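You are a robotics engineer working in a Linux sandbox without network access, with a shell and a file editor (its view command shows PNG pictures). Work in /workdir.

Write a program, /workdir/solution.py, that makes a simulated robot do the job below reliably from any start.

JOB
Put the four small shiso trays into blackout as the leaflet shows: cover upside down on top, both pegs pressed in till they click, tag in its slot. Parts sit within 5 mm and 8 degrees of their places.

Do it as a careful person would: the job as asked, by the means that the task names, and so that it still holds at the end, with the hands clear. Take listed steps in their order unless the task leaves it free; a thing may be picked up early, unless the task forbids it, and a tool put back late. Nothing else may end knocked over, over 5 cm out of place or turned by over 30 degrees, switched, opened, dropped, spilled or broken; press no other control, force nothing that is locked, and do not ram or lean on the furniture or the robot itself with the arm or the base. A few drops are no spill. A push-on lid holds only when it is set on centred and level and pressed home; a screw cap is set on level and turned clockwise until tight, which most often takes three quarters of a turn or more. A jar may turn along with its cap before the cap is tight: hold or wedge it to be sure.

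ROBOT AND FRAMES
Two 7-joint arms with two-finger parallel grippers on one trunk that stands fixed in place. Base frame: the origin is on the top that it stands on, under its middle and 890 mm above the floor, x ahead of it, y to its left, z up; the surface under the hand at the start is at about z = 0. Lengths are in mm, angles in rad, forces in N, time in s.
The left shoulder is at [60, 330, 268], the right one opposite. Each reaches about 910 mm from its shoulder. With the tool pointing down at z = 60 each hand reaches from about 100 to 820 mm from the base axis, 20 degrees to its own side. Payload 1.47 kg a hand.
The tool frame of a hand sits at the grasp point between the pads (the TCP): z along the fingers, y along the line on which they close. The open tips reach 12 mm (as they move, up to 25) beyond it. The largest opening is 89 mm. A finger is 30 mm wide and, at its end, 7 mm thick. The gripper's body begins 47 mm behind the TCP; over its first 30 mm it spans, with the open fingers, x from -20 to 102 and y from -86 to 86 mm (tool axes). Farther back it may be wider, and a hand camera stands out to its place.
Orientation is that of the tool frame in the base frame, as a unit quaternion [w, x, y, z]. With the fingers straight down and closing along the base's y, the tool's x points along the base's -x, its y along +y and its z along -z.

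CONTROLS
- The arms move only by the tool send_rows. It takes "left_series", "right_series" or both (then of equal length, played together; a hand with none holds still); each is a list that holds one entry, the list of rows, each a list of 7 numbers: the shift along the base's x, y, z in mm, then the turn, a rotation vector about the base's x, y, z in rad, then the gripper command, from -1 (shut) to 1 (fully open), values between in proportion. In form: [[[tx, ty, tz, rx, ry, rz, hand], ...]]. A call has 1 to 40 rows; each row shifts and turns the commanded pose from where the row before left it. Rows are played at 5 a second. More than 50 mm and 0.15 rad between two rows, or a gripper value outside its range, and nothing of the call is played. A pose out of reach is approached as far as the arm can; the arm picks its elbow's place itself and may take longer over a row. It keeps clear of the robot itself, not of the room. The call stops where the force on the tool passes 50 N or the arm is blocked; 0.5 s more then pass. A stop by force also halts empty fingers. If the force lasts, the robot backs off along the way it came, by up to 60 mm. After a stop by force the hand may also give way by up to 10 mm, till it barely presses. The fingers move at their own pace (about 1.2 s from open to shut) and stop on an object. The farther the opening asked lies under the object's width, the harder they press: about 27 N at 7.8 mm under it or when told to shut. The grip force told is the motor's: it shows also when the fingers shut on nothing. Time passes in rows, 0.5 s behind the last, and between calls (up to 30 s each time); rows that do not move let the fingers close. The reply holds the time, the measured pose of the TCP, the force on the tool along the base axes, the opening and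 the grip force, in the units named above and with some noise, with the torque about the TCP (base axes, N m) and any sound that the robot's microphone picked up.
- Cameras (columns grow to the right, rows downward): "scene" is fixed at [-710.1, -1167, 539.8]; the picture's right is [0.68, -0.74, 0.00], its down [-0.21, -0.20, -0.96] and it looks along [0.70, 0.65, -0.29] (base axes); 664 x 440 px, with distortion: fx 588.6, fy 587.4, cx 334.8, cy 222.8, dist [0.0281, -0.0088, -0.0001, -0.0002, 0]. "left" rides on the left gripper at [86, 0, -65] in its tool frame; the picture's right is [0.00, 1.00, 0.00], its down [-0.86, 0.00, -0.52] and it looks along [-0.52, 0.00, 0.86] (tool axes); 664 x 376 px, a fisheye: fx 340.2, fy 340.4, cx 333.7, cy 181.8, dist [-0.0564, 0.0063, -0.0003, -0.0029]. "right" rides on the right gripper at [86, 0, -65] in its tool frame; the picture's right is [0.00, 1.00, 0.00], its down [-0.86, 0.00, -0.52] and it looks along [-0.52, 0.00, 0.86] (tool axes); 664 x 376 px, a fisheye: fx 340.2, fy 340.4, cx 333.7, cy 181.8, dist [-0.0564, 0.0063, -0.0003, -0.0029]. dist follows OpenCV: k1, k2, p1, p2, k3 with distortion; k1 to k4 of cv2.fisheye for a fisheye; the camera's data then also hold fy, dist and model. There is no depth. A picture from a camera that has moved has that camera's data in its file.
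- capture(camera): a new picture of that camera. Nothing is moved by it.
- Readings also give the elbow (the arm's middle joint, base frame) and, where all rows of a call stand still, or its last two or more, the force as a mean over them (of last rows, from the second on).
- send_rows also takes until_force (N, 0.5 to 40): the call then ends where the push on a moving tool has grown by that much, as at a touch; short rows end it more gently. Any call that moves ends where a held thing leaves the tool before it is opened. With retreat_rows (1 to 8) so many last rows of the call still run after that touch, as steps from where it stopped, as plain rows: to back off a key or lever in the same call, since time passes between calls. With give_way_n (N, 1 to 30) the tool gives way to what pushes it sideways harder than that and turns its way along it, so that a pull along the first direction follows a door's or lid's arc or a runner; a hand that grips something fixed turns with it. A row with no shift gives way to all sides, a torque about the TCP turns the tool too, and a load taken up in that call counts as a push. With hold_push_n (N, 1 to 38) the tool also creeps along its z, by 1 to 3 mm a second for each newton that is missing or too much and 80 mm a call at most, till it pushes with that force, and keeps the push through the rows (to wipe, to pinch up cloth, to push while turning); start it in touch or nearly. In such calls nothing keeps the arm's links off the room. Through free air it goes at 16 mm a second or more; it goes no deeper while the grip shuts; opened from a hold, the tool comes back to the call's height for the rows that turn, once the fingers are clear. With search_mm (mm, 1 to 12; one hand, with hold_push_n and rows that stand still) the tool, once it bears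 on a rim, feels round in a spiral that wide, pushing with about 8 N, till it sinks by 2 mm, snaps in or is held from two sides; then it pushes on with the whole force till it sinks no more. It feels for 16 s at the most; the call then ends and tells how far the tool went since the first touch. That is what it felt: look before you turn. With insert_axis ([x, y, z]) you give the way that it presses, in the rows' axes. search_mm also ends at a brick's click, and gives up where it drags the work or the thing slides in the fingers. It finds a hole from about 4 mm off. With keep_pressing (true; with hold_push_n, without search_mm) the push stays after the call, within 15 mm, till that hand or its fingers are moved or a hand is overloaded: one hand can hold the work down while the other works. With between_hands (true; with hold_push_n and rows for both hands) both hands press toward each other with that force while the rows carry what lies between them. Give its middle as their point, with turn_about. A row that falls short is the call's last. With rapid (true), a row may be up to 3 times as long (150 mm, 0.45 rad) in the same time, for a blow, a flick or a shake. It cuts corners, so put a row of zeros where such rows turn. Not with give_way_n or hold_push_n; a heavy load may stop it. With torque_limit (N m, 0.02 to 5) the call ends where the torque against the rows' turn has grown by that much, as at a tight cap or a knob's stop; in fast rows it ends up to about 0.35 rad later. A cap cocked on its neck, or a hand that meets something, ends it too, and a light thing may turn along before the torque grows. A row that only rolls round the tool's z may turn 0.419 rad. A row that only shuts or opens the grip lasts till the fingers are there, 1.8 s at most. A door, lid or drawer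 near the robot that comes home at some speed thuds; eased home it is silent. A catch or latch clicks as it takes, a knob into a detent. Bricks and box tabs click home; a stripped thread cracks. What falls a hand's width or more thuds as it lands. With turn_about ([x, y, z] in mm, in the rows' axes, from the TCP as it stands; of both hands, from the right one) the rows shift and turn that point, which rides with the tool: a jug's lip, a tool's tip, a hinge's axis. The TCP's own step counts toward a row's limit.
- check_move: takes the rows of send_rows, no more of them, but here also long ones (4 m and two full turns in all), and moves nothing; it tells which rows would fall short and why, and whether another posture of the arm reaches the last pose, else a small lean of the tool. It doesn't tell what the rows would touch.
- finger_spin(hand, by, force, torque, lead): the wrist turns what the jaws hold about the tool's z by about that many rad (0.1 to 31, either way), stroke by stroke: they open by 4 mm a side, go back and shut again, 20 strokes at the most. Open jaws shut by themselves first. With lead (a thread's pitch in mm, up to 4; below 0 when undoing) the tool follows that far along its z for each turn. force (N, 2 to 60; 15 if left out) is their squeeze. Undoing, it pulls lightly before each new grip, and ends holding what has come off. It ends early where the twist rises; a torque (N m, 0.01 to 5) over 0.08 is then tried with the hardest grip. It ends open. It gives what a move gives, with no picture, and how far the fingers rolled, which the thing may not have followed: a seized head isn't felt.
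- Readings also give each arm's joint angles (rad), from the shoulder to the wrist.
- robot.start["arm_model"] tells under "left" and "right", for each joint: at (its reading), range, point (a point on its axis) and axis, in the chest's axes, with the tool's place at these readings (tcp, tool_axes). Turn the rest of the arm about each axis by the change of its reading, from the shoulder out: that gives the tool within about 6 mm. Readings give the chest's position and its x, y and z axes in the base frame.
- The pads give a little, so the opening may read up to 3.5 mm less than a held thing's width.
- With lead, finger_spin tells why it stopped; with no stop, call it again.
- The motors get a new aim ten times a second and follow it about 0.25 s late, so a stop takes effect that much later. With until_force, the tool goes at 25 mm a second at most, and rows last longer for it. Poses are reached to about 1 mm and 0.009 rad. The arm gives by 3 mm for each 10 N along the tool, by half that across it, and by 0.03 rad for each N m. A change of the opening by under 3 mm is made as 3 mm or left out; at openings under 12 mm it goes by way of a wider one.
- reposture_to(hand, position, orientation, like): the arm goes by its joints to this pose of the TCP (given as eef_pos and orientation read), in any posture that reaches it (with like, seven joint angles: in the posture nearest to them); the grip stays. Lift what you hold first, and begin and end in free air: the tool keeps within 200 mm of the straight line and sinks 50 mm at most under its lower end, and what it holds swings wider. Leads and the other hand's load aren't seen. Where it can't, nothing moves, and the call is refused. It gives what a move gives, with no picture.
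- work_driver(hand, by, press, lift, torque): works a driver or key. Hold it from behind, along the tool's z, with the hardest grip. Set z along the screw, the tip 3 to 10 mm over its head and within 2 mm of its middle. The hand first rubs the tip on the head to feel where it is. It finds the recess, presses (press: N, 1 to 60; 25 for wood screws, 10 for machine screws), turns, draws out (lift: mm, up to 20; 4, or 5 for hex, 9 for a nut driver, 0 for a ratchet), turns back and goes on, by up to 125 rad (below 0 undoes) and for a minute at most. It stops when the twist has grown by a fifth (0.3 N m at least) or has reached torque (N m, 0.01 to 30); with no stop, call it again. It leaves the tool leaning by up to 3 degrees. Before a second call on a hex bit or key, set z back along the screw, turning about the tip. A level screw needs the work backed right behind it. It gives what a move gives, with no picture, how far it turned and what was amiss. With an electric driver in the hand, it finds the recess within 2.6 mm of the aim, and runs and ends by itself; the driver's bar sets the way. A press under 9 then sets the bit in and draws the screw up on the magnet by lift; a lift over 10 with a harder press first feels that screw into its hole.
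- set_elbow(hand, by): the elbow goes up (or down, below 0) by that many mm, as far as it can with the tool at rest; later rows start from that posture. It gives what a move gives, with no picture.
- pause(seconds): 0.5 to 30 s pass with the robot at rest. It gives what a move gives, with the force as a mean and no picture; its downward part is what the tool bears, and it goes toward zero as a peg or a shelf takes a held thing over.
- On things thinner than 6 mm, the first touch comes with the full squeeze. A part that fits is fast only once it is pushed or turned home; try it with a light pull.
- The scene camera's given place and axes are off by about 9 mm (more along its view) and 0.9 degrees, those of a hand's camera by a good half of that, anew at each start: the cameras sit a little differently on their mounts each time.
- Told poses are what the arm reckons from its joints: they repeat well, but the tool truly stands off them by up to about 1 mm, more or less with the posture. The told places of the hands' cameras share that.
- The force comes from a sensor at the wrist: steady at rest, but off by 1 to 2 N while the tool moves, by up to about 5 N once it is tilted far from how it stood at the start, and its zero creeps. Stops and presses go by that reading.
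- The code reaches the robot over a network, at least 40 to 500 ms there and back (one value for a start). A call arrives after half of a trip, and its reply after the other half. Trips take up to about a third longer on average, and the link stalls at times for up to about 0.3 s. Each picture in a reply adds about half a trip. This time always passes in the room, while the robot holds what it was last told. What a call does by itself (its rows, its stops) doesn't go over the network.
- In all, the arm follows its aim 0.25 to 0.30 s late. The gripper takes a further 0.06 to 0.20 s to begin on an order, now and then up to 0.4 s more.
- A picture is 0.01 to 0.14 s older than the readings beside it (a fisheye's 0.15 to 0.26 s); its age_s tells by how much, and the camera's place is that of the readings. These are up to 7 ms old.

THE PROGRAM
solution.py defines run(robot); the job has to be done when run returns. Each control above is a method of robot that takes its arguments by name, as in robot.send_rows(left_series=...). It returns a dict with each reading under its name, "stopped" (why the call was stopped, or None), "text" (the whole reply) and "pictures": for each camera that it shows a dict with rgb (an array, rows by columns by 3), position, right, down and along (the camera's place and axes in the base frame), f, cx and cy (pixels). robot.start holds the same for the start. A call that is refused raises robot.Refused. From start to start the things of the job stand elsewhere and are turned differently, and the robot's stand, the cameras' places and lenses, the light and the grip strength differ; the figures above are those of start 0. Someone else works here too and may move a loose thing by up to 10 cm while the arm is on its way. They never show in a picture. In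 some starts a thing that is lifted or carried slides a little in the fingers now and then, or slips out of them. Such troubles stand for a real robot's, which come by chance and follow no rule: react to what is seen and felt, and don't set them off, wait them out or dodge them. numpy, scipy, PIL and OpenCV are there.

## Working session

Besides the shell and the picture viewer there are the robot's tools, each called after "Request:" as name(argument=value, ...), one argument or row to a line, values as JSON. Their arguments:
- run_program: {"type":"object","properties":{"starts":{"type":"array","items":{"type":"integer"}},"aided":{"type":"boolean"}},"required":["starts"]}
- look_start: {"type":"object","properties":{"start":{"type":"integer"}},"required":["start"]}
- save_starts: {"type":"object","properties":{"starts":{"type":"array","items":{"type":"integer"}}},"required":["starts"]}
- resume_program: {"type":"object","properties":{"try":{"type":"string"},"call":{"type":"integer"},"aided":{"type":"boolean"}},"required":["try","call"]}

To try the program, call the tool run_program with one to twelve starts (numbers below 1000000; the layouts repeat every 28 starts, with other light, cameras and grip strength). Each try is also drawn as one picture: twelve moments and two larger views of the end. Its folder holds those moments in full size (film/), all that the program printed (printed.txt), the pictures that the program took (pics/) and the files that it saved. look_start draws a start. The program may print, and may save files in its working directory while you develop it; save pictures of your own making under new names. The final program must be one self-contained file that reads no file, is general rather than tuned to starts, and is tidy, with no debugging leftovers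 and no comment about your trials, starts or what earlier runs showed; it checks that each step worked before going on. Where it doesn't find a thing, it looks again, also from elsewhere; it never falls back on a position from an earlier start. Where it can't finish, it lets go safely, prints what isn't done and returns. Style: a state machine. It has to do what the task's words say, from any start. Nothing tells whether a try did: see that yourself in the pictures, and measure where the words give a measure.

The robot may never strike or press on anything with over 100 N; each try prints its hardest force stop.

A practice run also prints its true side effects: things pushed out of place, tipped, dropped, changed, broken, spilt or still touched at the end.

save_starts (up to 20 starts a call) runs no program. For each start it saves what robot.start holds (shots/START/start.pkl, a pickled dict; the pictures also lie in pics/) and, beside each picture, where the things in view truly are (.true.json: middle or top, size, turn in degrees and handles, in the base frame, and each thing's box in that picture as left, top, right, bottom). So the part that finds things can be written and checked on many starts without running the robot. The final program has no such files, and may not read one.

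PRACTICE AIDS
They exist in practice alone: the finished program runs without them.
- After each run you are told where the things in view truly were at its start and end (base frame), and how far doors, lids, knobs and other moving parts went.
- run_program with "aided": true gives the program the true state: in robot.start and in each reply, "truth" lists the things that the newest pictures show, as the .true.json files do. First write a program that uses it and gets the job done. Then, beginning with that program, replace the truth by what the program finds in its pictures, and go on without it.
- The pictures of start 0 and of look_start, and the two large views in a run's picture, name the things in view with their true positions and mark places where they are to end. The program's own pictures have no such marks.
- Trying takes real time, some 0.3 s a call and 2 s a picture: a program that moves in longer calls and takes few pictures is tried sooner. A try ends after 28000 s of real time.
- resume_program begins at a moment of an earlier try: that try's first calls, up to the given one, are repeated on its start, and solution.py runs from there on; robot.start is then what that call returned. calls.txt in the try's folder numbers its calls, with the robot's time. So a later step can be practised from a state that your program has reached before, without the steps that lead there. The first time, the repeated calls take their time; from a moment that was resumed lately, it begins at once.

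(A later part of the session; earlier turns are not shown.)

```bash
cd /workdir && wc -l src/*.py && cat src/a_head.py src/b_arm.py
```

```text
  137 src/a_head.py
  395 src/b_arm.py
  210 src/c_parts.py
  119 src/d_shapes.py
  368 src/e_eyes.py
  308 src/f_plans.py
  364 src/g_job.py
 1901 total
"""Blackout set: four shiso trays into the watering tray, the cover upside down on top,
two pegs pressed home and the crop tag in its slot.

Lengths are in mm and angles in rad. A pose is a pair (position, rotation matrix) in the base frame.
"""
import collections
import itertools

import cv2
import numpy as np
from scipy.linalg import block_diag
from scipy.spatial import ConvexHull
from scipy.spatial.transform import Rotation

DEG = np.pi / 180
X, Y, Z = np.eye(3)
DOWN = np.diag([-1.0, 1.0, -1.0])
SIDES = ("left", "right")


class Trouble(Exception):
    """A step did not work; the state machine decides how to go on."""


class Unreachable(Trouble):
    """No clear way was found for a move."""


class Slipped(Trouble):
    """A held thing left the fingers."""


class Moved(Trouble):
    """A thing is not where the plan expected it."""


class Lost(Trouble):
    """A thing is not to be seen where it was; the argument is its name."""


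# ---------------------------------------------------------------- geometry

def vec(*values):
    return np.array(values, float)


def unit(v):
    return v / np.linalg.norm(v, axis=-1, keepdims=True)


def turn(rotvec):
    return Rotation.from_rotvec(rotvec).as_matrix()


def rotvec(matrix):
    return Rotation.from_matrix(matrix).as_rotvec()


def heading(angle):
    return vec(np.cos(angle), np.sin(angle), 0)


def bearing(v):
    return np.arctan2(v[1], v[0])


def wrap(angle, period=2 * np.pi):
    return (angle + period / 2) % period - period / 2


def tool_axes(along, closing):
    """Tool orientation whose fingers point `along` and close along `closing`."""
    z = unit(along)
    y = unit(closing - z * (closing @ z))
    return np.column_stack([np.cross(y, z), y, z])


def pointing_down(yaw):
    return turn(Z * yaw) @ DOWN


def compose(a, b):
    return a[0] + a[1] @ b[0], a[1] @ b[1]


def inverse(a):
    return -a[1].T @ a[0], a[1].T


def shifted(pose, offset):
    return pose[0] + offset, pose[1]


def backed(pose, distance):
    """A tool pose drawn back along the fingers."""
    return pose[0] - pose[1][:, 2] * distance, pose[1]


def at_height(pose, z):
    return vec(pose[0][0], pose[0][1], z), pose[1]


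def level(position, yaw):
    return np.array(position, float), turn(Z * yaw)


def yaw_of(pose):
    return bearing(pose[1][:, 0])


def between(a, b, fraction):
    return a[0] + (b[0] - a[0]) * fraction, turn(rotvec(b[1] @ a[1].T) * fraction) @ a[1]


def pieces(a, b, step, angle):
    """How many even steps lead from one pose to the other."""
    return int(np.ceil(max(1, np.linalg.norm(b[0] - a[0]) / step, np.linalg.norm(rotvec(b[1] @ a[1].T)) / angle)))


def apart(a, b):
    """How far two poses differ, with 0.01 rad counted as a millimetre."""
    return max(np.linalg.norm(a[0] - b[0]), 100 * np.linalg.norm(rotvec(a[1] @ b[1].T)))


class Box:
    """An obstacle: a box with rounded edges."""

    def __init__(self, centre, size, radius=0.0, axes=np.eye(3)):
        self.centre, self.size, self.radius, self.axes = vec(*centre), vec(*size), radius, axes
        self.half = np.maximum(self.size / 2 - radius, 0)

    def placed(self, pose):
        return Box(pose[0] + pose[1] @ self.centre, self.size, self.radius, pose[1] @ self.axes)

    def distance(self, points):
        d = np.abs((points - self.centre) @ self.axes) - self.half
        return np.linalg.norm(np.maximum(d, 0), axis=-1) + np.minimum(d.max(-1), 0) - self.radius

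# ---------------------------------------------------------------- the robot

FULL_OPENING = 89.0
PARKED = vec(0.6, -0.75, -1.3, 1.7, -0.7, 1.6, -1.2)
STRIDES = vec(0.45, 0.45, 0.45, 0.45, 0.6, 0.6, 1.2)
SIDE_GIVE = 0.12
CAMERA_PLACE, CAMERA_SLANT = vec(86, 0, -65), 25 * DEG
CAMERA_AIM = vec(-np.sin(CAMERA_SLANT), 0, np.cos(CAMERA_SLANT))
NO_LOAD = np.zeros((0, 4))
ROBOT_STAND = [Box((0, 0, 40), (130, 130, 140), 30), Box((-45, 0, 70), (190, 80, 50)),
               Box((-100, 0, 440), (50, 50, 800), 25, turn(Y * -14 * DEG))]


def tip_length(opening):
    """How far the finger tips stand beyond the TCP."""
    return float(np.interp(opening, [0, 16, 30, 50, 70, 89], [24.6, 25.2, 25, 23, 19, 12.5]))


def hand_spheres(opening):
    """The gripper as rows of (x, y, z, radius) in the tool frame."""
    tip, gap = tip_length(opening), opening / 2
    knuckle = np.interp(opening, [0, 40, 89], [47, 62, 77]), np.interp(opening, [0, 40, 89], [-46, -50, -68])
    rows = []
    for s in (-1, 1):
        rows += [(x, s * (gap + 3.5), tip - z, 3.5) for x in np.linspace(-12, 12, 5) for z in (3.5, 9)]
        rows += [(x, s * (gap + 6.5), tip - z, 6.5) for x in (-9, 0, 9) for z in (17, 27, 37)]
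        rows += [(x, s * (gap + 12), tip - 48, 10) for x in (-7, 7)]
        rows += [(0, s * knuckle[0], knuckle[1], 11), (0, s * (knuckle[0] + gap + 14) / 2, (knuckle[1] + tip - 48) / 2, 10)]
        rows += [(0, s * 33, -68, 26), (0, s * 24, -100, 33), (0, s * 14, -130, 38)]
    rows += [(0, 0, -68, 26), (0, 0, -170, 42), (0, 42, -165, 15), (-42, 0, -92, 21), (-42, 0, -112, 21),
             (90, 0, -79, 23), (60, 0, -103, 13)]
    return np.array(rows, float)


HAND_COUNT = len(hand_spheres(0))


class Chain:
    """Kinematics of one arm; postures come as arrays of shape (n, 7)."""

    def __init__(self, start, side):
        model = start["arm_model"][side]
        chest = np.array(start["chest position"], float)
        self.at = np.array(model["at"])
        self.low, self.high = np.array(model["range"]).T
        self.points = np.array(model["point"]) + chest
        self.axes = unit(np.array(model["axis"]))
        self.tcp = np.array(model["tcp"]) + chest
        self.tool = Rotation.from_matrix(np.array(model["tool_axes"]).T).as_matrix()
        self.skew = np.array([np.cross(np.eye(3), a) for a in self.axes])
        self.skew2 = self.skew @ self.skew
        self.base = self.points[0]

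    def forward(self, q):
        """TCP, tool axes, joint axes and joint points."""
        n = len(q)
        rot, shift = np.tile(np.eye(3), (n, 1, 1)), np.zeros((n, 3))
        axes, points = np.empty((n, 7, 3)), np.empty((n, 7, 3))
        sin, ver = np.sin(q - self.at), 1 - np.cos(q - self.at)
        for i in range(7):
            axes[:, i], points[:, i] = rot @ self.axes[i], rot @ self.points[i] + shift
            rot = rot @ (np.eye(3) + sin[:, i, None, None] * self.skew[i] + ver[:, i, None, None] * self.skew2[i])
            shift = points[:, i] - rot @ self.points[i]
        return rot @ self.tcp + shift, rot @ self.tool, axes, points

    def pose(self, q):
        tcp, tool, _, _ = self.forward(q[None])
        return tcp[0], tool[0]

    def step(self, q, position, rotation, damping):
        """The smallest joint step toward a pose, and the error left before it."""
        tcp, tool, axes, points = self.forward(q)
        spin = Rotation.from_matrix(rotation @ tool.transpose(0, 2, 1)).as_rotvec()
        error = np.hstack([(position - tcp) / 300, spin])
        jt = np.concatenate([np.cross(axes, tcp[:, None] - points) / 300, axes], 2)
        dq = (jt @ np.linalg.solve(jt.transpose(0, 2, 1) @ jt + damping * np.eye(6), error[..., None]))[..., 0]
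        return dq / np.maximum(1, np.abs(dq).max(1) / 0.5)[:, None], np.linalg.norm(error, axis=1)

    def agility(self, q):
        """How far postures are from a singular one."""
        tcp, _, axes, points = self.forward(q)
        return np.linalg.svd(np.concatenate([np.cross(axes, tcp[:, None] - points) / 300, axes], 2), compute_uv=False)[:, -1]

    def solve(self, position, rotation, rng):
        """Postures for n poses, each from a random guess, and which of them reach their pose."""
        q = rng.uniform(self.low * 0.85, self.high * 0.85, (len(position), 7))
        q[:, 1] *= 0.6
        q[:, 2] *= 0.5
        q[:, 3] = rng.uniform(1.0, 2.8, len(q))
        for _ in range(36):
            dq, error = self.step(q, position, rotation, 1e-3)
            q = np.clip(q + dq, self.low + 0.14, self.high - 0.12)
        return q, error < 2e-3

    def track(self, q, positions, rotations):
        """Follows paths of shape (steps, n, ...) as the controller does; gives the postures and which paths hold."""
        trace, good = [q], np.ones(len(q), bool)
        for position, rotation in zip(positions, rotations):
            for _ in range(3):
                dq, error = self.step(q, position, rotation, 1e-5)
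                q = q + dq
            good &= (error < 6e-3) & (np.abs(q - trace[-1]).max(1) < 0.6)
            trace.append(q)
        return np.array(trace), good

    def slack(self, q):
        return np.minimum(q - self.low, self.high - q).min(-1)

    def spheres(self, q, in_hand):
        """Centres (n, m, 3) and radii of the arm: 4 for the column, 4 upper arm, 5 forearm, 2 wrist, then `in_hand`."""
        tcp, tool, axes, p = self.forward(q)
        fore = unit(p[:, 4] - p[:, 3] - axes[:, 4] * ((p[:, 4] - p[:, 3]) * axes[:, 4]).sum(1, keepdims=True))
        crook = p[:, 3] + 60 * fore
        parts = [p[:, 0] - Z * h for h in (220, 150, 80, 0)]
        parts += [p[:, 1] + (p[:, 2] - p[:, 1]) * f for f in (0.25, 0.5, 0.75)] + [p[:, 3]]
        parts += [crook + (p[:, 4] - crook) * f for f in (0.2, 0.4, 0.6, 0.8, 1.0)]
        parts += [p[:, 6] - tool[:, :, 2] * h for h in (55, 100)]
        radii = [56, 52, 56, 72, 72, 62, 56, 72, 60, 48, 46, 54, 58, 48, 48]
        hand = tcp[:, None] + in_hand[:, :3] @ tool.transpose(0, 2, 1)
        return np.concatenate([np.stack(parts, 1), hand], 1), np.r_[radii, in_hand[:, 3]]


def sphere_gap(a, radii_a, b, radii_b):
    """Least gap between two sets of spheres, for each posture."""
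    square = (a * a).sum(-1)[..., :, None] + (b * b).sum(-1)[..., None, :] - 2 * a @ b.swapaxes(-1, -2)
    return (np.sqrt(np.maximum(square, 0)) - radii_a[:, None] - radii_b).min((-1, -2))


class Link:
    """The connection to the robot, with its newest readings."""

    def __init__(self, robot):
        self.robot, self.readings, self.sounds = robot, robot.start, []
        self.rng = np.random.default_rng(0)
        self.arms = {side: Arm(self, side) for side in SIDES}

    def call(self, name, **arguments):
        try:
            self.readings = getattr(self.robot, name)(**arguments)
        except self.robot.Refused as refusal:
            raise Unreachable(str(refusal)) from None
        self.sounds += [line for line in self.readings["text"].splitlines() if line.startswith("heard")]
        stopped = self.readings["stopped"]
        if stopped and "left the tool" in stopped:
            raise Slipped(stopped)
        return stopped

    def heard(self, *words):
        return any(word in sound for word in words for sound in self.sounds)

    def rest(self, seconds=0.5):
        self.call("pause", seconds=seconds)


class Plan:
    """One way for an arm to follow a path: its postures on the way, and what that costs."""

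    def __init__(self, arm, choice, path, opening, obstacles, postures, marks, cost):
        self.arm, self.choice, self.path, self.opening, self.obstacles = arm, choice, path, opening, obstacles
        self.postures, self.marks, self.cost = postures, marks, cost
        self.entry, self.exit = postures[0], postures[-1]

    def carries(self, load, first, last, obstacles):
        """Whether a load (spheres in the tool frame) stays clear between two poses of the path."""
        postures = self.postures[self.marks[first]:self.marks[last] + 1]
        return self.arm.clearance(postures, obstacles, np.vstack([hand_spheres(20), load]), self.arm.other.parked()).min() > 0

    def renewed(self):
        """The path for the things as they were last seen, if the arm can follow it from where it stands."""
        path = self.choice()
        change = max(apart(a, b) for a, b in zip(path, self.path))
        if change > 25 or change > 3 and not self.arm.plans([(None, path, 0)], self.obstacles, self.opening, start=self.arm.posture):
            raise Moved("the way has to be planned anew")
        return path


class Arm:
    """One arm: readings, collision-checked planning and moves."""

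    def __init__(self, link, side):
        self.link, self.side = link, side
        self.chain = Chain(link.robot.start, side)
        self.asked = FULL_OPENING
        self.load = NO_LOAD

    def read(self, name):
        return np.array(self.link.readings[f"{self.side}_{name}"], float)

    @property
    def pose(self):
        return self.read("eef_pos"), Rotation.from_quat(np.roll(self.read("orientation"), -1)).as_matrix()

    @property
    def posture(self):
        return self.read("joint angles")

    @property
    def opening(self):
        return float(self.read("gripper_width"))

    @property
    def force(self):
        return self.read("wrist_force")

    @property
    def other(self):
        return self.link.arms[SIDES[1 - SIDES.index(self.side)]]

    def shape(self):
        return np.vstack([hand_spheres(self.opening), self.load])

    def body(self, posture=None, shape=None):
        """The larger spheres of the arm, as it stands or in another posture, with the housings of its shoulder."""
        posture, shape = self.posture if posture is None else posture, self.shape() if shape is None else shape
        (centres,), radii = self.chain.spheres(posture[None], shape[shape[:, 3] > 9])
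        across = self.chain.forward(posture[None])[2][0, 1]
        housings = [centres[k] + across * offset for k, offset in ((3, 68), (3, -68), (4, 58), (4, -58))]
        return np.vstack([centres, housings]), np.r_[radii[:3] + 10, radii[3:], [56] * 4]

    def parked(self):
        return self.body(PARKED, hand_spheres(FULL_OPENING))

    def clearance(self, q, obstacles, shape, beside):
        """Room to spare for each posture, with the other arm's spheres `beside`; links are asked more room than fingers."""
        centres, radii = self.chain.spheres(q, shape)
        moving, padded = centres[:, 4:], radii[4:] + np.clip(radii[4:] - 10, 0, 30) * 0.4
        room = (moving[..., 2] - padded).min(1) + 1.0
        for box in obstacles + ROBOT_STAND:
            room = np.minimum(room, (box.distance(moving) - padded).min(1))
        coarse = np.flatnonzero(radii > 9)
        ends = coarse[coarse >= 13]
        room = np.minimum(room, sphere_gap(centres[:, ends], radii[ends], centres[:, :8], radii[:8]) + 4)
        room = np.minimum(room, sphere_gap(centres[:, 10:13], radii[10:13], centres[:, :4], radii[:4]) + 10)
        margins = np.where(np.arange(len(shape)) < HAND_COUNT, 32, 10)
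        room = np.minimum(room, sphere_gap(centres[:, 15:], radii[15:] + margins, centres[:, :3], radii[:3]))
        hand = coarse[coarse >= 15]
        room = np.minimum(room, sphere_gap(centres[:, hand], radii[hand], centres[:, 8:12], radii[8:12]) + 4)
        return np.minimum(room, sphere_gap(centres[:, coarse], radii[coarse], *beside) - 15)

    def plans(self, options, obstacles, opening, beside=None, guesses=12, start=None):
        """Ways to follow one of the options (choice, poses, penalty), cheapest first.

        All options have as many poses. With `start`, they begin in that posture."""
        if not options:
            return []
        beside = self.other.parked() if beside is None else beside
        ways = [[np.array([o[1][k][j] for o in options]) for j in (0, 1)] for k in range(len(options[0][1]))]
        positions, rotations, marks = [ways[0][0]], [ways[0][1]], [0]
        for (p0, r0), (p1, r1) in zip(ways, ways[1:]):
            spin = rotvec(r1 @ r0.transpose(0, 2, 1))
            count = int(np.ceil(max(np.linalg.norm(p1 - p0, axis=1).max() / 45, np.linalg.norm(spin, axis=1).max() / 0.2, 1)))
            for f in np.arange(1, count + 1) / count:
                positions.append(p0 + (p1 - p0) * f)
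                rotations.append(turn(spin * f) @ r0)
            marks.append(marks[-1] + count)
        positions, rotations = np.array(positions), np.array(rotations)
        reach = np.linalg.norm(positions - 247 * rotations[..., 2] - self.chain.base, axis=-1)
        index = np.flatnonzero((reach.max(0) < 730) & (reach.min(0) > 170))
        if not len(index):
            return []
        if start is None:
            index = np.repeat(index, guesses)
            q, solved = self.chain.solve(positions[0, index], rotations[0, index], self.link.rng)
            index, q = index[solved], q[solved]
        else:
            q = np.tile(start, (len(index), 1))
        if not len(index):
            return []
        trace, good = self.chain.track(q, positions[1:, index], rotations[1:, index])
        ahead = trace if start is None else trace[1:]
        slack = self.chain.slack(ahead).min(0)
        good &= (slack > (0.07 if start is None else 0.02)) & (trace[..., 3].min(0) > 0.4)
        elbow = np.min([self.chain.forward(q)[3][:, 3, 2] for q in trace[::3]], 0)
        cost = (np.array([options[i][2] for i in index]) + 4 * np.maximum(0, 0.35 - slack) + np.maximum(0, 520 - elbow) / 150
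                + 0.12 * np.linalg.norm(trace[0] - self.posture, axis=1) + 0.15 * np.abs(trace[..., 4]).max(0)
                + 0.15 * np.abs(trace[..., 2]).max(0) + 2 * np.maximum(0, 0.9 - trace[..., 3].min(0))
                + 0.3 * np.abs(np.diff(trace, axis=0)).max((0, 2), initial=0))
        keep, room, shape = np.flatnonzero(good), np.full(len(index), np.inf), hand_spheres(opening)
        for k in sorted(range(len(ahead)), key=lambda k: positions[k - len(ahead), :, 2].mean()):
            if len(keep):
                room[keep] = np.minimum(room[keep], self.clearance(ahead[k, keep], obstacles, shape, beside))
                keep = keep[room[keep] > 0]
        cost += np.maximum(0, 6 - room) / 6
        if len(keep):
            cost[keep] += 25 * np.maximum(0, 0.14 - np.min([self.chain.agility(q[keep]) for q in trace[::2]], 0))
        return [Plan(self, *options[index[k]][:2], opening, obstacles, trace[:, k], marks, cost[k]) for k in keep[np.argsort(cost[keep])]]

    def route(self, here, goal, obstacles, shape, beside):
        """Postures that lead by straight joint moves to the goal, clear of the obstacles, or None."""
        least = min(12.0, *(self.clearance(np.array([here, goal]), obstacles, shape, beside) - 3))

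        def free(a, b):
            steps = np.linspace(a, b, 3 + int(np.abs(b - a).max() / 0.05))[1:-1]
            return self.clearance(steps, obstacles, shape, beside).min() > least

        if free(here, goal):
            return [goal]
        rng = self.link.rng
        for spread in (0.3, 0.6, 1.0):
            vias = here + (goal - here) * rng.uniform(0.1, 0.9, (80, 1)) + rng.normal(0, spread, (80, 7))
            vias = np.clip(vias, self.chain.low + 0.15, self.chain.high - 0.15)
            vias = vias[(self.clearance(vias, obstacles, shape, beside) > 25) & (self.chain.forward(vias)[0][:, 2] < 700)]
            length = np.linalg.norm(vias - here, axis=1) + np.linalg.norm(vias - goal, axis=1)
            for via in vias[np.argsort(length)[:25]]:
                if free(here, via) and free(via, goal):
                    return [via, goal]
        return None

    def reposture(self, goal, obstacles):
        """Goes to a posture by the joints, in pieces short enough to keep to the checked route."""
        if np.abs(goal - self.posture).max() < 0.02:
            return
        stations = self.route(self.posture, goal, obstacles, self.shape(), self.other.body())
        if stations is None:
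            raise Unreachable(f"no free route for the {self.side} arm")
        for station in stations:
            here = self.posture
            postures = np.linspace(here, station, 2 + int((np.abs(station - here) / STRIDES).max()))
            for a, b in zip(postures, postures[1:]):
                self.glide(a, b)

    def glide(self, a, b):
        """One move by the joints, or two shorter ones where the robot refuses it."""
        position, rotation = self.chain.pose(b)
        orientation = np.roll(Rotation.from_matrix(rotation).as_quat(), 1)
        try:
            stopped = self.link.call("reposture_to", hand=self.side, position=position.tolist(),
                                     orientation=orientation.tolist(), like=b.tolist())
        except Unreachable:
            if np.abs(b - a).max() < 0.12:
                raise
            self.glide(a, (a + b) / 2)
            self.glide((a + b) / 2, b)
        else:
            if stopped:
                raise Trouble(stopped)

    def row(self, a, b, count=1):
        """The row that, played `count` times, leads from one pose to the other."""
        return [*((b[0] - a[0]) / count).tolist(), *(rotvec(b[1] @ a[1].T) / count).tolist(), self.asked / FULL_OPENING * 2 - 1]

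    def rows(self, poses, step, angle):
        rows = []
        for a, b in zip([self.pose, *poses], poses):
            count = pieces(a, b, step, angle)
            rows += [self.row(a, b, count)] * count
        return rows

    def still(self, count):
        return [[0.0] * 6 + [self.asked / FULL_OPENING * 2 - 1]] * count

    def miss(self, pose):
        return apart(self.pose, pose)

    def send(self, rows, **settings):
        """Plays rows; tells whether they ended early, which only a call with settings may."""
        for first in range(0, len(rows), 40):
            stopped = self.link.call("send_rows", **{f"{self.side}_series": [rows[first:first + 40]]}, **settings)
            if stopped and not settings:
                raise Trouble(stopped)
            if stopped:
                return True
        return False

    def move(self, *poses, step=40.0, angle=0.14, within=4.0):
        """Follows the poses in straight lines, corrects the end once if need be, and checks that the tool arrived."""
        if len(poses) > 1 or self.miss(poses[0]) > 0.5:
            self.send(self.rows(poses, step, angle) + self.still(2))
        if within < self.miss(poses[-1]) < 25:
            self.send(self.rows(poses[-1:], step, angle) + self.still(2))
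        if self.miss(poses[-1]) > 7:
            raise Unreachable(f"the {self.side} hand fell short of its aim")

    def feel(self, target, force, step=3.0):
        """Moves toward a pose till the push has grown by `force`; tells whether it touched."""
        return self.send(self.rows([target], step, 0.05) + self.still(1), until_force=force)

    def press(self, most):
        """Presses down step by step till a snap is heard or the force is reached, and eases off; tells whether it snapped.

        Each step takes back the sideways give of the loaded arm."""
        (start, _), zero, steps = self.pose, self.force, []
        self.link.sounds.clear()
        while len(steps) < 12 and (self.force - zero)[2] < most and not self.link.heard("snap", "click"):
            aside = np.clip(start - self.pose[0] + (self.force - zero) * SIDE_GIVE, -2.5, 2.5)
            steps.append(vec(*aside[:2], -1.8))
            self.send([self.row((start, DOWN), (start + steps[-1], DOWN))] + self.still(2))
        self.send([self.row((start + sum(steps), DOWN), (start, DOWN), 2)] * 2 + self.still(2))
        return self.link.heard("snap", "click")

    def grip(self, opening):
        self.asked = float(np.clip(opening, 0, FULL_OPENING))
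        self.send(self.still(3))
        return self.opening
```

```bash
cd /workdir && cat src/c_parts.py src/d_shapes.py
```

```text
# ---------------------------------------------------------------- the parts
# Watering tray ("tray") and cover: origin in the middle of the rim plane, z out of the open side,
# ears along y; the tray's slot lies toward +x. Small tray ("pot"): origin under its middle.
# Peg: origin under the head, z toward the head's top. Tag: origin at the stem's end, x across the plate.

BOARD_TOP = 8.0
TRAY_DEPTH, EAR_END, EAR_WIDTH, EAR_THICK, HOLE, SLOT = 40.0, 147.0, 25.5, 6.0, 134.0, 131.0
SEATS = {"orange": (1, -1), "blue": (1, 1), "purple": (-1, -1), "pink": (-1, 1)}
SEAT_OFFSET, SEAT_DEPTH = 54.8, 34.0
PEGS = ("peg 1", "peg 2")
PIVOT = vec(0, HOLE, -EAR_THICK / 2)
KNOB_WIDTH, HEAD_WIDTH, HEAD_LENGTH, SHANK_LENGTH, STEM_LENGTH, TAG_THICK = 18.0, 18.0, 18.0, 18.0, 22.5, 3.0
PEG_PROUD = 8.0
TURNED_OVER, LYING = (np.zeros(3), np.diag([-1.0, 1.0, -1.0])), np.column_stack([Z, -Y, X])

COVER_SPHERES = np.array([(x, y, -20, 22) for x in np.linspace(-98, 98, 6) for y in np.linspace(-98, 98, 6)]
                         + [(0, HOLE, -3, 13), (0, -HOLE, -3, 13)])
POT_SPHERES = np.array([(x, y, 20, 20) for x in (-35, 0, 35) for y in (-35, 0, 35)], float)
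PEG_SPHERES = np.array([(0, 0, -12, 6.0)])
TAG_SPHERES = np.array([(0, 0, 5, 5), (0, -14, 36, 10), (0, 14, 36, 10)], float)


def placed(spheres, pose):
    return np.column_stack([spheres[:, :3] @ pose[1].T + pose[0], spheres[:, 3]])


def spun(pose, angle):
    """The pose turned about its own z."""
    return pose[0], pose[1] @ turn(Z * angle)


def fingers_at(tip, along, closing, width):
    """The tool pose that has the finger tips at a point when they are `width` apart."""
    return tip - along * tip_length(width), tool_axes(along, closing)


def ear_grasp(angle, sign, reach=8.0, offset=6.0):
    """Across the round ear at +y; set off the middle of the pads, it lets the cover turn from 35 to -90 degrees.

    At 0 the fingers point along the ear; at positive angles the wrist is on the open side."""
    along, across = -Y * np.cos(angle) - Z * np.sin(angle), Z * np.cos(angle) - Y * np.sin(angle)
    return fingers_at(PIVOT + along * reach + across * offset, along, X * sign, EAR_WIDTH)


def knob_grasp(tilt, sign):
    along = -Z * np.cos(tilt) - X * np.sin(tilt)
    return fingers_at(Z * 56 + along * (8 - 10 * np.sin(tilt)), along, Y * sign, KNOB_WIDTH)


def corner_grasp(corner, tilt, closing, width):
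    """Fingers that lean by `tilt` toward +x, with the lower corner of their ends at a point."""
    along, across = -Z * np.cos(tilt) - X * np.sin(tilt), X * np.cos(tilt) - Z * np.sin(tilt)
    return fingers_at(corner - across * 15, along, closing, width)


def standing_peg_grasp(tilt, sign):
    return corner_grasp(vec(np.interp(tilt / DEG, [0, 45], [15, 5]), 0, 2.5), tilt, Y * sign, HEAD_WIDTH)


def lying_peg_grasp(tilt, sign):
    """Across the head of a peg whose x points up, with the fingers clear of the top under it."""
    return corner_grasp(vec(30 * np.cos(tilt) - 7.2, 0, np.interp(tilt / DEG, [32, 45], [10.5, 13]) - 30 * np.sin(tilt)), tilt, Y * sign, HEAD_WIDTH)


def peg_outline(angle):
    """How far a lying peg reaches either way along a level line at `angle` to its cross direction."""
    reach = np.array([(y, z) for y in (-9, 9) for z in (0, HEAD_LENGTH)] + [(0, -SHANK_LENGTH)]) @ vec(np.cos(angle), np.sin(angle))
    return reach.min(), reach.max()


def peg_pinch(angle, offset, tilt, sign):
    """Fingers that close on a lying peg along such a line, set off sideways from the middle of its head."""
    closing, side = Y * np.cos(angle) + Z * np.sin(angle), Z * np.cos(angle) - Y * np.sin(angle)
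    ground = closing * np.mean(peg_outline(angle)) + side * 9 * side[2] - X * 9, np.column_stack([-side, closing, X])
    return compose(ground, corner_grasp(vec(15 - tilt / DEG / 3 + offset, 0, 2), tilt, Y * sign, HEAD_WIDTH))


def peg_press(tilt, sign):
    """Shut fingers on the head's top."""
    return corner_grasp(vec(0 if tilt else 15, 0, HEAD_LENGTH), tilt, Y * sign, 0)


def tag_grasp(tilt, sign):
    """On the upper half of the plate, which stands clear of the cover's skirt."""
    corner = vec(np.interp(tilt / DEG, [0, 20, 62], [15, 10, -5]), 0, 37.5)
    return compose(level([0, 0, 0], 90 * DEG), corner_grasp(corner, tilt, Y * sign, 3))


def raised(pivot, facing, angle):
    """The cover held at `pivot`, turned by `angle` from open side up; half way its open side looks toward `facing`."""
    ear = -facing * np.cos(angle) + Z * np.sin(angle)
    normal = facing * np.sin(angle) + Z * np.cos(angle)
    axes = np.column_stack([np.cross(ear, normal), ear, normal])
    return pivot - axes @ PIVOT, axes


def stands(pose):
    return pose[1][2, 2] > 0.85


def kind(name):
    return "pot" if name in SEATS else name.split()[0]


LEAFLET_LEAN = turn(Y * 28.3 * DEG)
SHELL = [Box((0, 0, -6), (240, 240, 12), 3), Box((0, 0, -14), (215, 215, 28), 6), Box((0, 0, -20), (209, 209, 40), 6)]
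EARS = Box((0, 0, -3), (25, 292, 6))
BOARD = Box((0, 0, -4), (320, 920, 8))
SHELVES = [Box((620, y, 500), (500, 700, 1400)) for y in (-900, 900)]
BULK = {"unseen": [Box((450, 0, 130), (600, 2200, 300)), *[box.placed(level([320, 0, 0], 0)) for box in SHELVES]],
        "board": [BOARD, Box((-138, 285, 10), (24, 100, 22)), Box((-138, 400, 13), (20, 32, 26)), *SHELVES],
        "leaflet": [Box(LEAFLET_LEAN @ vec(52, 0, 155), (120, 440, 320), 0, LEAFLET_LEAN)],
        "bottle": [Box((0, 0, 100), (104, 104, 280), 40)],
        "tray": SHELL, "cover": SHELL,
        "pot": [Box((0, 0, 22), (107, 107, 44), 8), Box((0, 0, 50), (18, 18, 26), 4)],
        "peg": [Box((0, 0, 9), (18, 18, 18), 5), Box((0, 0, -9), (8, 8, 18), 3)],
        "tag": [Box((0, 0, 36), (4, 46, 28))]}

SMALL, FOOT = {"peg": HEAD_WIDTH, "tag": TAG_THICK}, {"tray": TRAY_DEPTH, "cover": TRAY_DEPTH, "board": BOARD_TOP}
# Tops that things lie on: whose it is, its half sides, its z and the kinds that it bears.
TOPS = [("board", (160, 460), 0, ("tray", "cover", "pot", *SMALL)), ("tray", (100, 100), -SEAT_DEPTH, ("pot",)),
        ("tray", (100, 100), 0, ("cover",)), ("cover", (103, 103), -TRAY_DEPTH, SMALL)]


class Scene(dict):
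    """The pose of each thing as last seen, and where the parts belong."""

    def floor(self, name, point):
        """Height of the top on which a thing would lie at a point; parts count as lying on the board till that is found."""
        heights = [BOARD_TOP if "board" not in self and name in ("tray", "cover", *SEATS) else 0.0]
        for other, half, z, bears in TOPS:
            if other in self and kind(name) in bears and (np.abs((point - self[other][0]) @ self[other][1])[:2] < half).all():
                heights.append(self[other][0][2] + self[other][1][2, 2] * z)
        return max(heights)

    def resting(self, name, pose):
        """The nearest pose in which a thing lies flat on the top under it, or a peg stands in a hole."""
        (position, axes), small = pose, kind(name) in SMALL
        if small and abs(axes[2, 2]) < 0.7:
            along = unit(axes[:, 2] * [1, 1, 0])
            return at_height((position, np.column_stack([Z, np.cross(along, Z), along])), self.floor(name, position) + SMALL[kind(name)] / 2)
        upright = level(position, yaw_of(pose))
        if axes[2, 2] < 0:
            return at_height((position, upright[1] @ np.diag([1.0, -1.0, -1.0])), self.floor(name, position) + HEAD_LENGTH * small)
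        if not small:
            return at_height(upright, self.floor(name, position) + FOOT.get(name, 0))
        hole = min((place(end)[0] for place in (self.rack, self.hole) for end in (1, -1)), key=lambda hole: np.linalg.norm(hole - position))
        if hole[2] > 45:
            return level([*hole[:2], np.clip(position[2], hole[2], hole[2] + PEG_PROUD)], 0)
        return level([*position[:2], hole[2]], 0)

    def seat(self, colour):
        return compose(self["tray"], level([*vec(*SEATS[colour]) * SEAT_OFFSET, -SEAT_DEPTH], 0))

    def lid(self):
        return compose(self["tray"], TURNED_OVER)

    def hole(self, end):
        """The pose of a peg that is home; its x points away from the tray."""
        return compose(self["tray"], level([0, end * HOLE, EAR_THICK], end * 90 * DEG))

    def rack(self, end):
        """The pose of a peg in one of the two holes of the board's peg rack."""
        return compose(self["board"], level([-138, 285 + 30 * end, 21], 0))

    def holder(self):
        """The pose of the tag in the board's holder."""
        return compose(self["board"], level([-138.3, 400, 4], 0))

    def slot(self):
        return compose(self["tray"], level([SLOT, 0, -STEM_LENGTH], 0))

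    def offset(self, name, place):
        """Where a part is in the frame of a place, and by how much it is tilted and turned against it."""
        position, axes = compose(inverse(place), self[name])
        return position, np.arccos(np.clip(axes[2, 2], -1, 1)), bearing(axes[:, 0])

    def seated(self, colour):
        position, tilt, twist = self.offset(colour, self.seat(colour))
        return np.abs(position).max() < 3.5 and tilt < 4 * DEG and abs(wrap(twist, 90 * DEG)) < 5 * DEG

    def cover_hole(self, end):
        """The top of the hole in that ear of the laid cover which is nearer to the tray's."""
        holes = [self["cover"][0] + self["cover"][1] @ vec(0, y, -EAR_THICK) for y in (HOLE, -HOLE)]
        return min(holes, key=lambda hole: np.linalg.norm(hole - self.hole(end)[0]))

    def covered(self, slack):
        """Whether the cover lies upside down on the tray, with its holes within `slack` of the tray's."""
        position, tilt, _ = self.offset("cover", self.lid())
        return tilt < 6 * DEG and abs(position[2]) < 9 and all(np.linalg.norm((self.cover_hole(e) - self.hole(e)[0])[:2]) < slack for e in (1, -1))

    def peg_in(self, place):
        """The peg that stands in a hole, if there is one."""
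        for name in PEGS:
            position, tilt, _ = self.offset(name, place)
            if np.linalg.norm(position[:2]) < 6 and position[2] < 11 and tilt < 20 * DEG:
                return name
        return None

    def tagged(self):
        position, tilt, twist = self.offset("tag", self.slot())
        return np.abs(position).max() < 4 and tilt < 8 * DEG and abs(wrap(twist, np.pi)) < 8 * DEG

    def obstacles(self, *without):
        """Boxes for all things but the named ones; "ears" names the ears of tray and cover."""
        ears = [] if "ears" in without else [EARS]
        return [box.placed(self[name]) for name in self if name not in without
                for box in BULK[kind(name)] + (ears if name in ("tray", "cover") else [])]


# ---------------------------------------------------------------- how the things look

# Hue and its spread in degrees, and the saturation from which a pixel counts in full.
HUES = {"green": (97, 22, 0.5), "orange": (24, 9, 0.5), "yellow": (42, 9, 0.5), "blue": (225, 18, 0.5), "purple": (285, 20, 0.5),
        "pink": (338, 15, 0.5), "moss": (115, 18, 0.3)}


def ramp(value, zero, one):
    return np.clip((value - zero) / (one - zero), 0, 1)


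def likeness(colour, rgb):
    """How much pixels (rows, columns, 3; from 0 to 1) look like a colour."""
    hue, saturation, value = cv2.split(cv2.cvtColor(rgb, cv2.COLOR_RGB2HSV))
    if colour in HUES:
        middle, width, vivid = HUES[colour]
        return ramp(np.abs(wrap(hue - middle, 360)), 1.8 * width, width) * ramp(saturation, 0.4 * vivid, vivid) * ramp(value, 0.06, 0.14)
    light = rgb @ np.float32([0.3, 0.5, 0.2])
    if colour == "black":
        return -1.2 * np.log(light + 0.12) - 1.5 * likeness("green", rgb)
    if colour == "grey":
        return -2.5 * np.log(light + 0.04) * ramp(saturation, 0.5, 0.3)
    return ramp(np.log(light + 0.04), -1.3, -0.3) * ramp(saturation, 0.5, 0.3) * 1.5


class Solid:
    """A convex piece of a thing. Its outline is sought in its colour; one without a colour only hides others.

    A piece that `stands_out` shows also in front of the thing's other pieces."""

    def __init__(self, colour, *corners, stands_out=False):
        corners = np.vstack(corners)
        hull = ConvexHull(corners)
        face, k = np.nonzero(hull.neighbors > np.arange(len(hull.neighbors))[:, None])
        self.colour, self.stands_out, self.middle = colour, stands_out, corners.mean(0)
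        self.radius = np.linalg.norm(corners - self.middle, axis=1).max()
        self.planes = np.unique(hull.equations.round(6), axis=0)
        self.sides = hull.equations[[face, hull.neighbors[face, k]]]
        self.ends = corners[[hull.simplices[face, (k + 1) % 3], hull.simplices[face, (k + 2) % 3]]]

    def outline(self, eye, spacing):
        """Points on the outline as seen from `eye`, so many rad apart, and the outward normals there."""
        facing = self.sides @ np.r_[eye, 1] > 0
        a, b = self.ends[:, facing[0] != facing[1]]
        across = np.cross(unit(a - eye), unit(b - eye))
        lengths = np.linalg.norm(across, axis=1)
        total = np.r_[0, np.cumsum(lengths)]
        at = np.arange(spacing / 2, total[-1], max(spacing, total[-1] / 200))
        k = np.searchsorted(total, at) - 1
        points, normals = a[k] + (b - a)[k] * ((at - total[k]) / lengths[k])[:, None], across[k] / lengths[k, None]
        return points, normals * np.sign(((points - self.middle) * normals).sum(1, keepdims=True))

    def depths(self, eye, rays):
        """How far unit rays from `eye` go till they meet the piece."""
        depths, offset = np.full(len(rays), np.inf), self.middle - eye
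        near = np.flatnonzero(np.maximum(rays @ offset, 0) ** 2 >= offset @ offset - self.radius ** 2)
        if len(near):
            rate = rays[near] @ self.planes[:, :3].T
            at = -(self.planes @ np.r_[eye, 1]) / np.where(rate == 0, 1e-12, rate)
            first, last = np.where(rate < 0, at, -np.inf).max(1), np.where(rate < 0, np.inf, at).min(1)
            depths[near] = np.where((first < last) & (first > 0), first, np.inf)
        return depths


def ring(half, radius, z, centre=(0, 0), steps=4):
    """Corners of a level rectangle with these half sides, rounded in so many steps."""
    return np.array([heading((quarter + k / steps) * 90 * DEG) * radius + [*centre + vec(*signs) * (np.array(half) - radius), z]
                     for quarter, signs in enumerate([(1, 1), (-1, 1), (-1, -1), (1, -1)]) for k in range(steps + 1)])


def disc(radius, z, centre=(0, 0)):
    return ring(radius, radius, z, centre, 5)


def block(xs, ys, zs):
    return np.array(list(itertools.product(xs, ys, zs)), float)


def shell(colour, tub):
    """The watering tray or the cover: skirt, tub and two ears."""
    return [Solid(colour, ring(119.4, 24.5, 0, steps=3), ring(119.6, 24.7, -12.3, steps=3)),
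            Solid(tub, ring(108.5, 13, -12.3, steps=3), ring(103, 11, -38.5, steps=3)),
            *[Solid(colour, disc(12.75, 0.6, (0, end * HOLE)), disc(12.75, -5.2, (0, end * HOLE)), block((-11, 11), [end * 119], (0.6, -5.2)))
              for end in (1, -1)]]


def pot(colour):
    """A small tray: rim, tub, knob and seedlings."""
    return [Solid(colour, ring(53.1, 21.6, 29.8, steps=3), ring(53.5, 22, 26.9, steps=3)), Solid(None, ring(46, 14, 26.9), ring(43, 14, 0)),
            Solid(colour, disc(9, 63), disc(6, 30), stands_out=True), Solid(None, ring(40, 10, 30), ring(38, 10, 42))]


def lettering():
    """The print on either face of the tag's plate, ten pixels to a millimetre, without the plate's rim."""
    plate = np.ones((240, 420), np.float32)
    words = [("S", 24, 96), ("H", 108, 181), ("I", 195, 213), ("S", 228, 300), ("O", 305, 394), ("DARK", 27, 180), ("2", 197, 228), ("DAYS", 244, 392)]
    for k, (word, left, right) in enumerate(words):
        top, bottom = (17, 104) if k < 5 else (165, 207)
        ink = cv2.putText(np.zeros((120, 400), np.uint8), word, (10, 100), cv2.FONT_HERSHEY_SIMPLEX, 3, 255, 13)
        x, y, width, height = cv2.boundingRect(ink)
        plate[top:bottom, left:right] -= cv2.resize(ink[y:y + height, x:x + width], (right - left, bottom - top)) / 255
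    return plate


LETTERING, PLATE_MIDDLE = lettering(), vec(TAG_THICK / 2, 0, 36)
SHAPES = {
    "tray": shell("green", None) + [Solid("green", block((124, 137), (-9.7, 9.7), (1.2, -26.5))), Solid("green", block((119, 125), (-9.7, 9.7), (1.2, -10)))],
    "cover": shell("black", "black"),
    **{colour: pot(colour) for colour in SEATS},
    **dict.fromkeys(PEGS, [Solid("yellow", disc(8.9, -0.2), disc(7.8, 9)), Solid("yellow", disc(7.8, 9), disc(8.9, 16), disc(8.1, 18.2)),
                           Solid("yellow", disc(3.7, 0), disc(3.7, -12.5), disc(1.5, -17.4))]),
    "tag": [Solid("white", block((-1.5, 1.5), (-23, 23), (22, 50))), Solid(None, block((-1.5, 1.5), (-5, 5), (0, 22)))],
    "board": [Solid("white", ring((160.3, 460.3), 14, 0), ring((160.3, 460.3), 14, -1)),
              Solid("grey", block((-150, -126.4), (235, 335), (0, 20.5)), stands_out=True),
              Solid("grey", block((-145.3, -131.3), (389.7, 410.5), (0, 26.3)), stands_out=True)],
    "leaflet": [Solid("white", block((0, 1), (-211, 211), (0, 304)) @ LEAFLET_LEAN.T)],
    "bottle": [Solid("moss", [(x, y, z) for x, z in ((-33.6, 208), (-33.6, 228.3), (37, 225), (48, 190)) for y in (-11.4, 11.4)])]}
```

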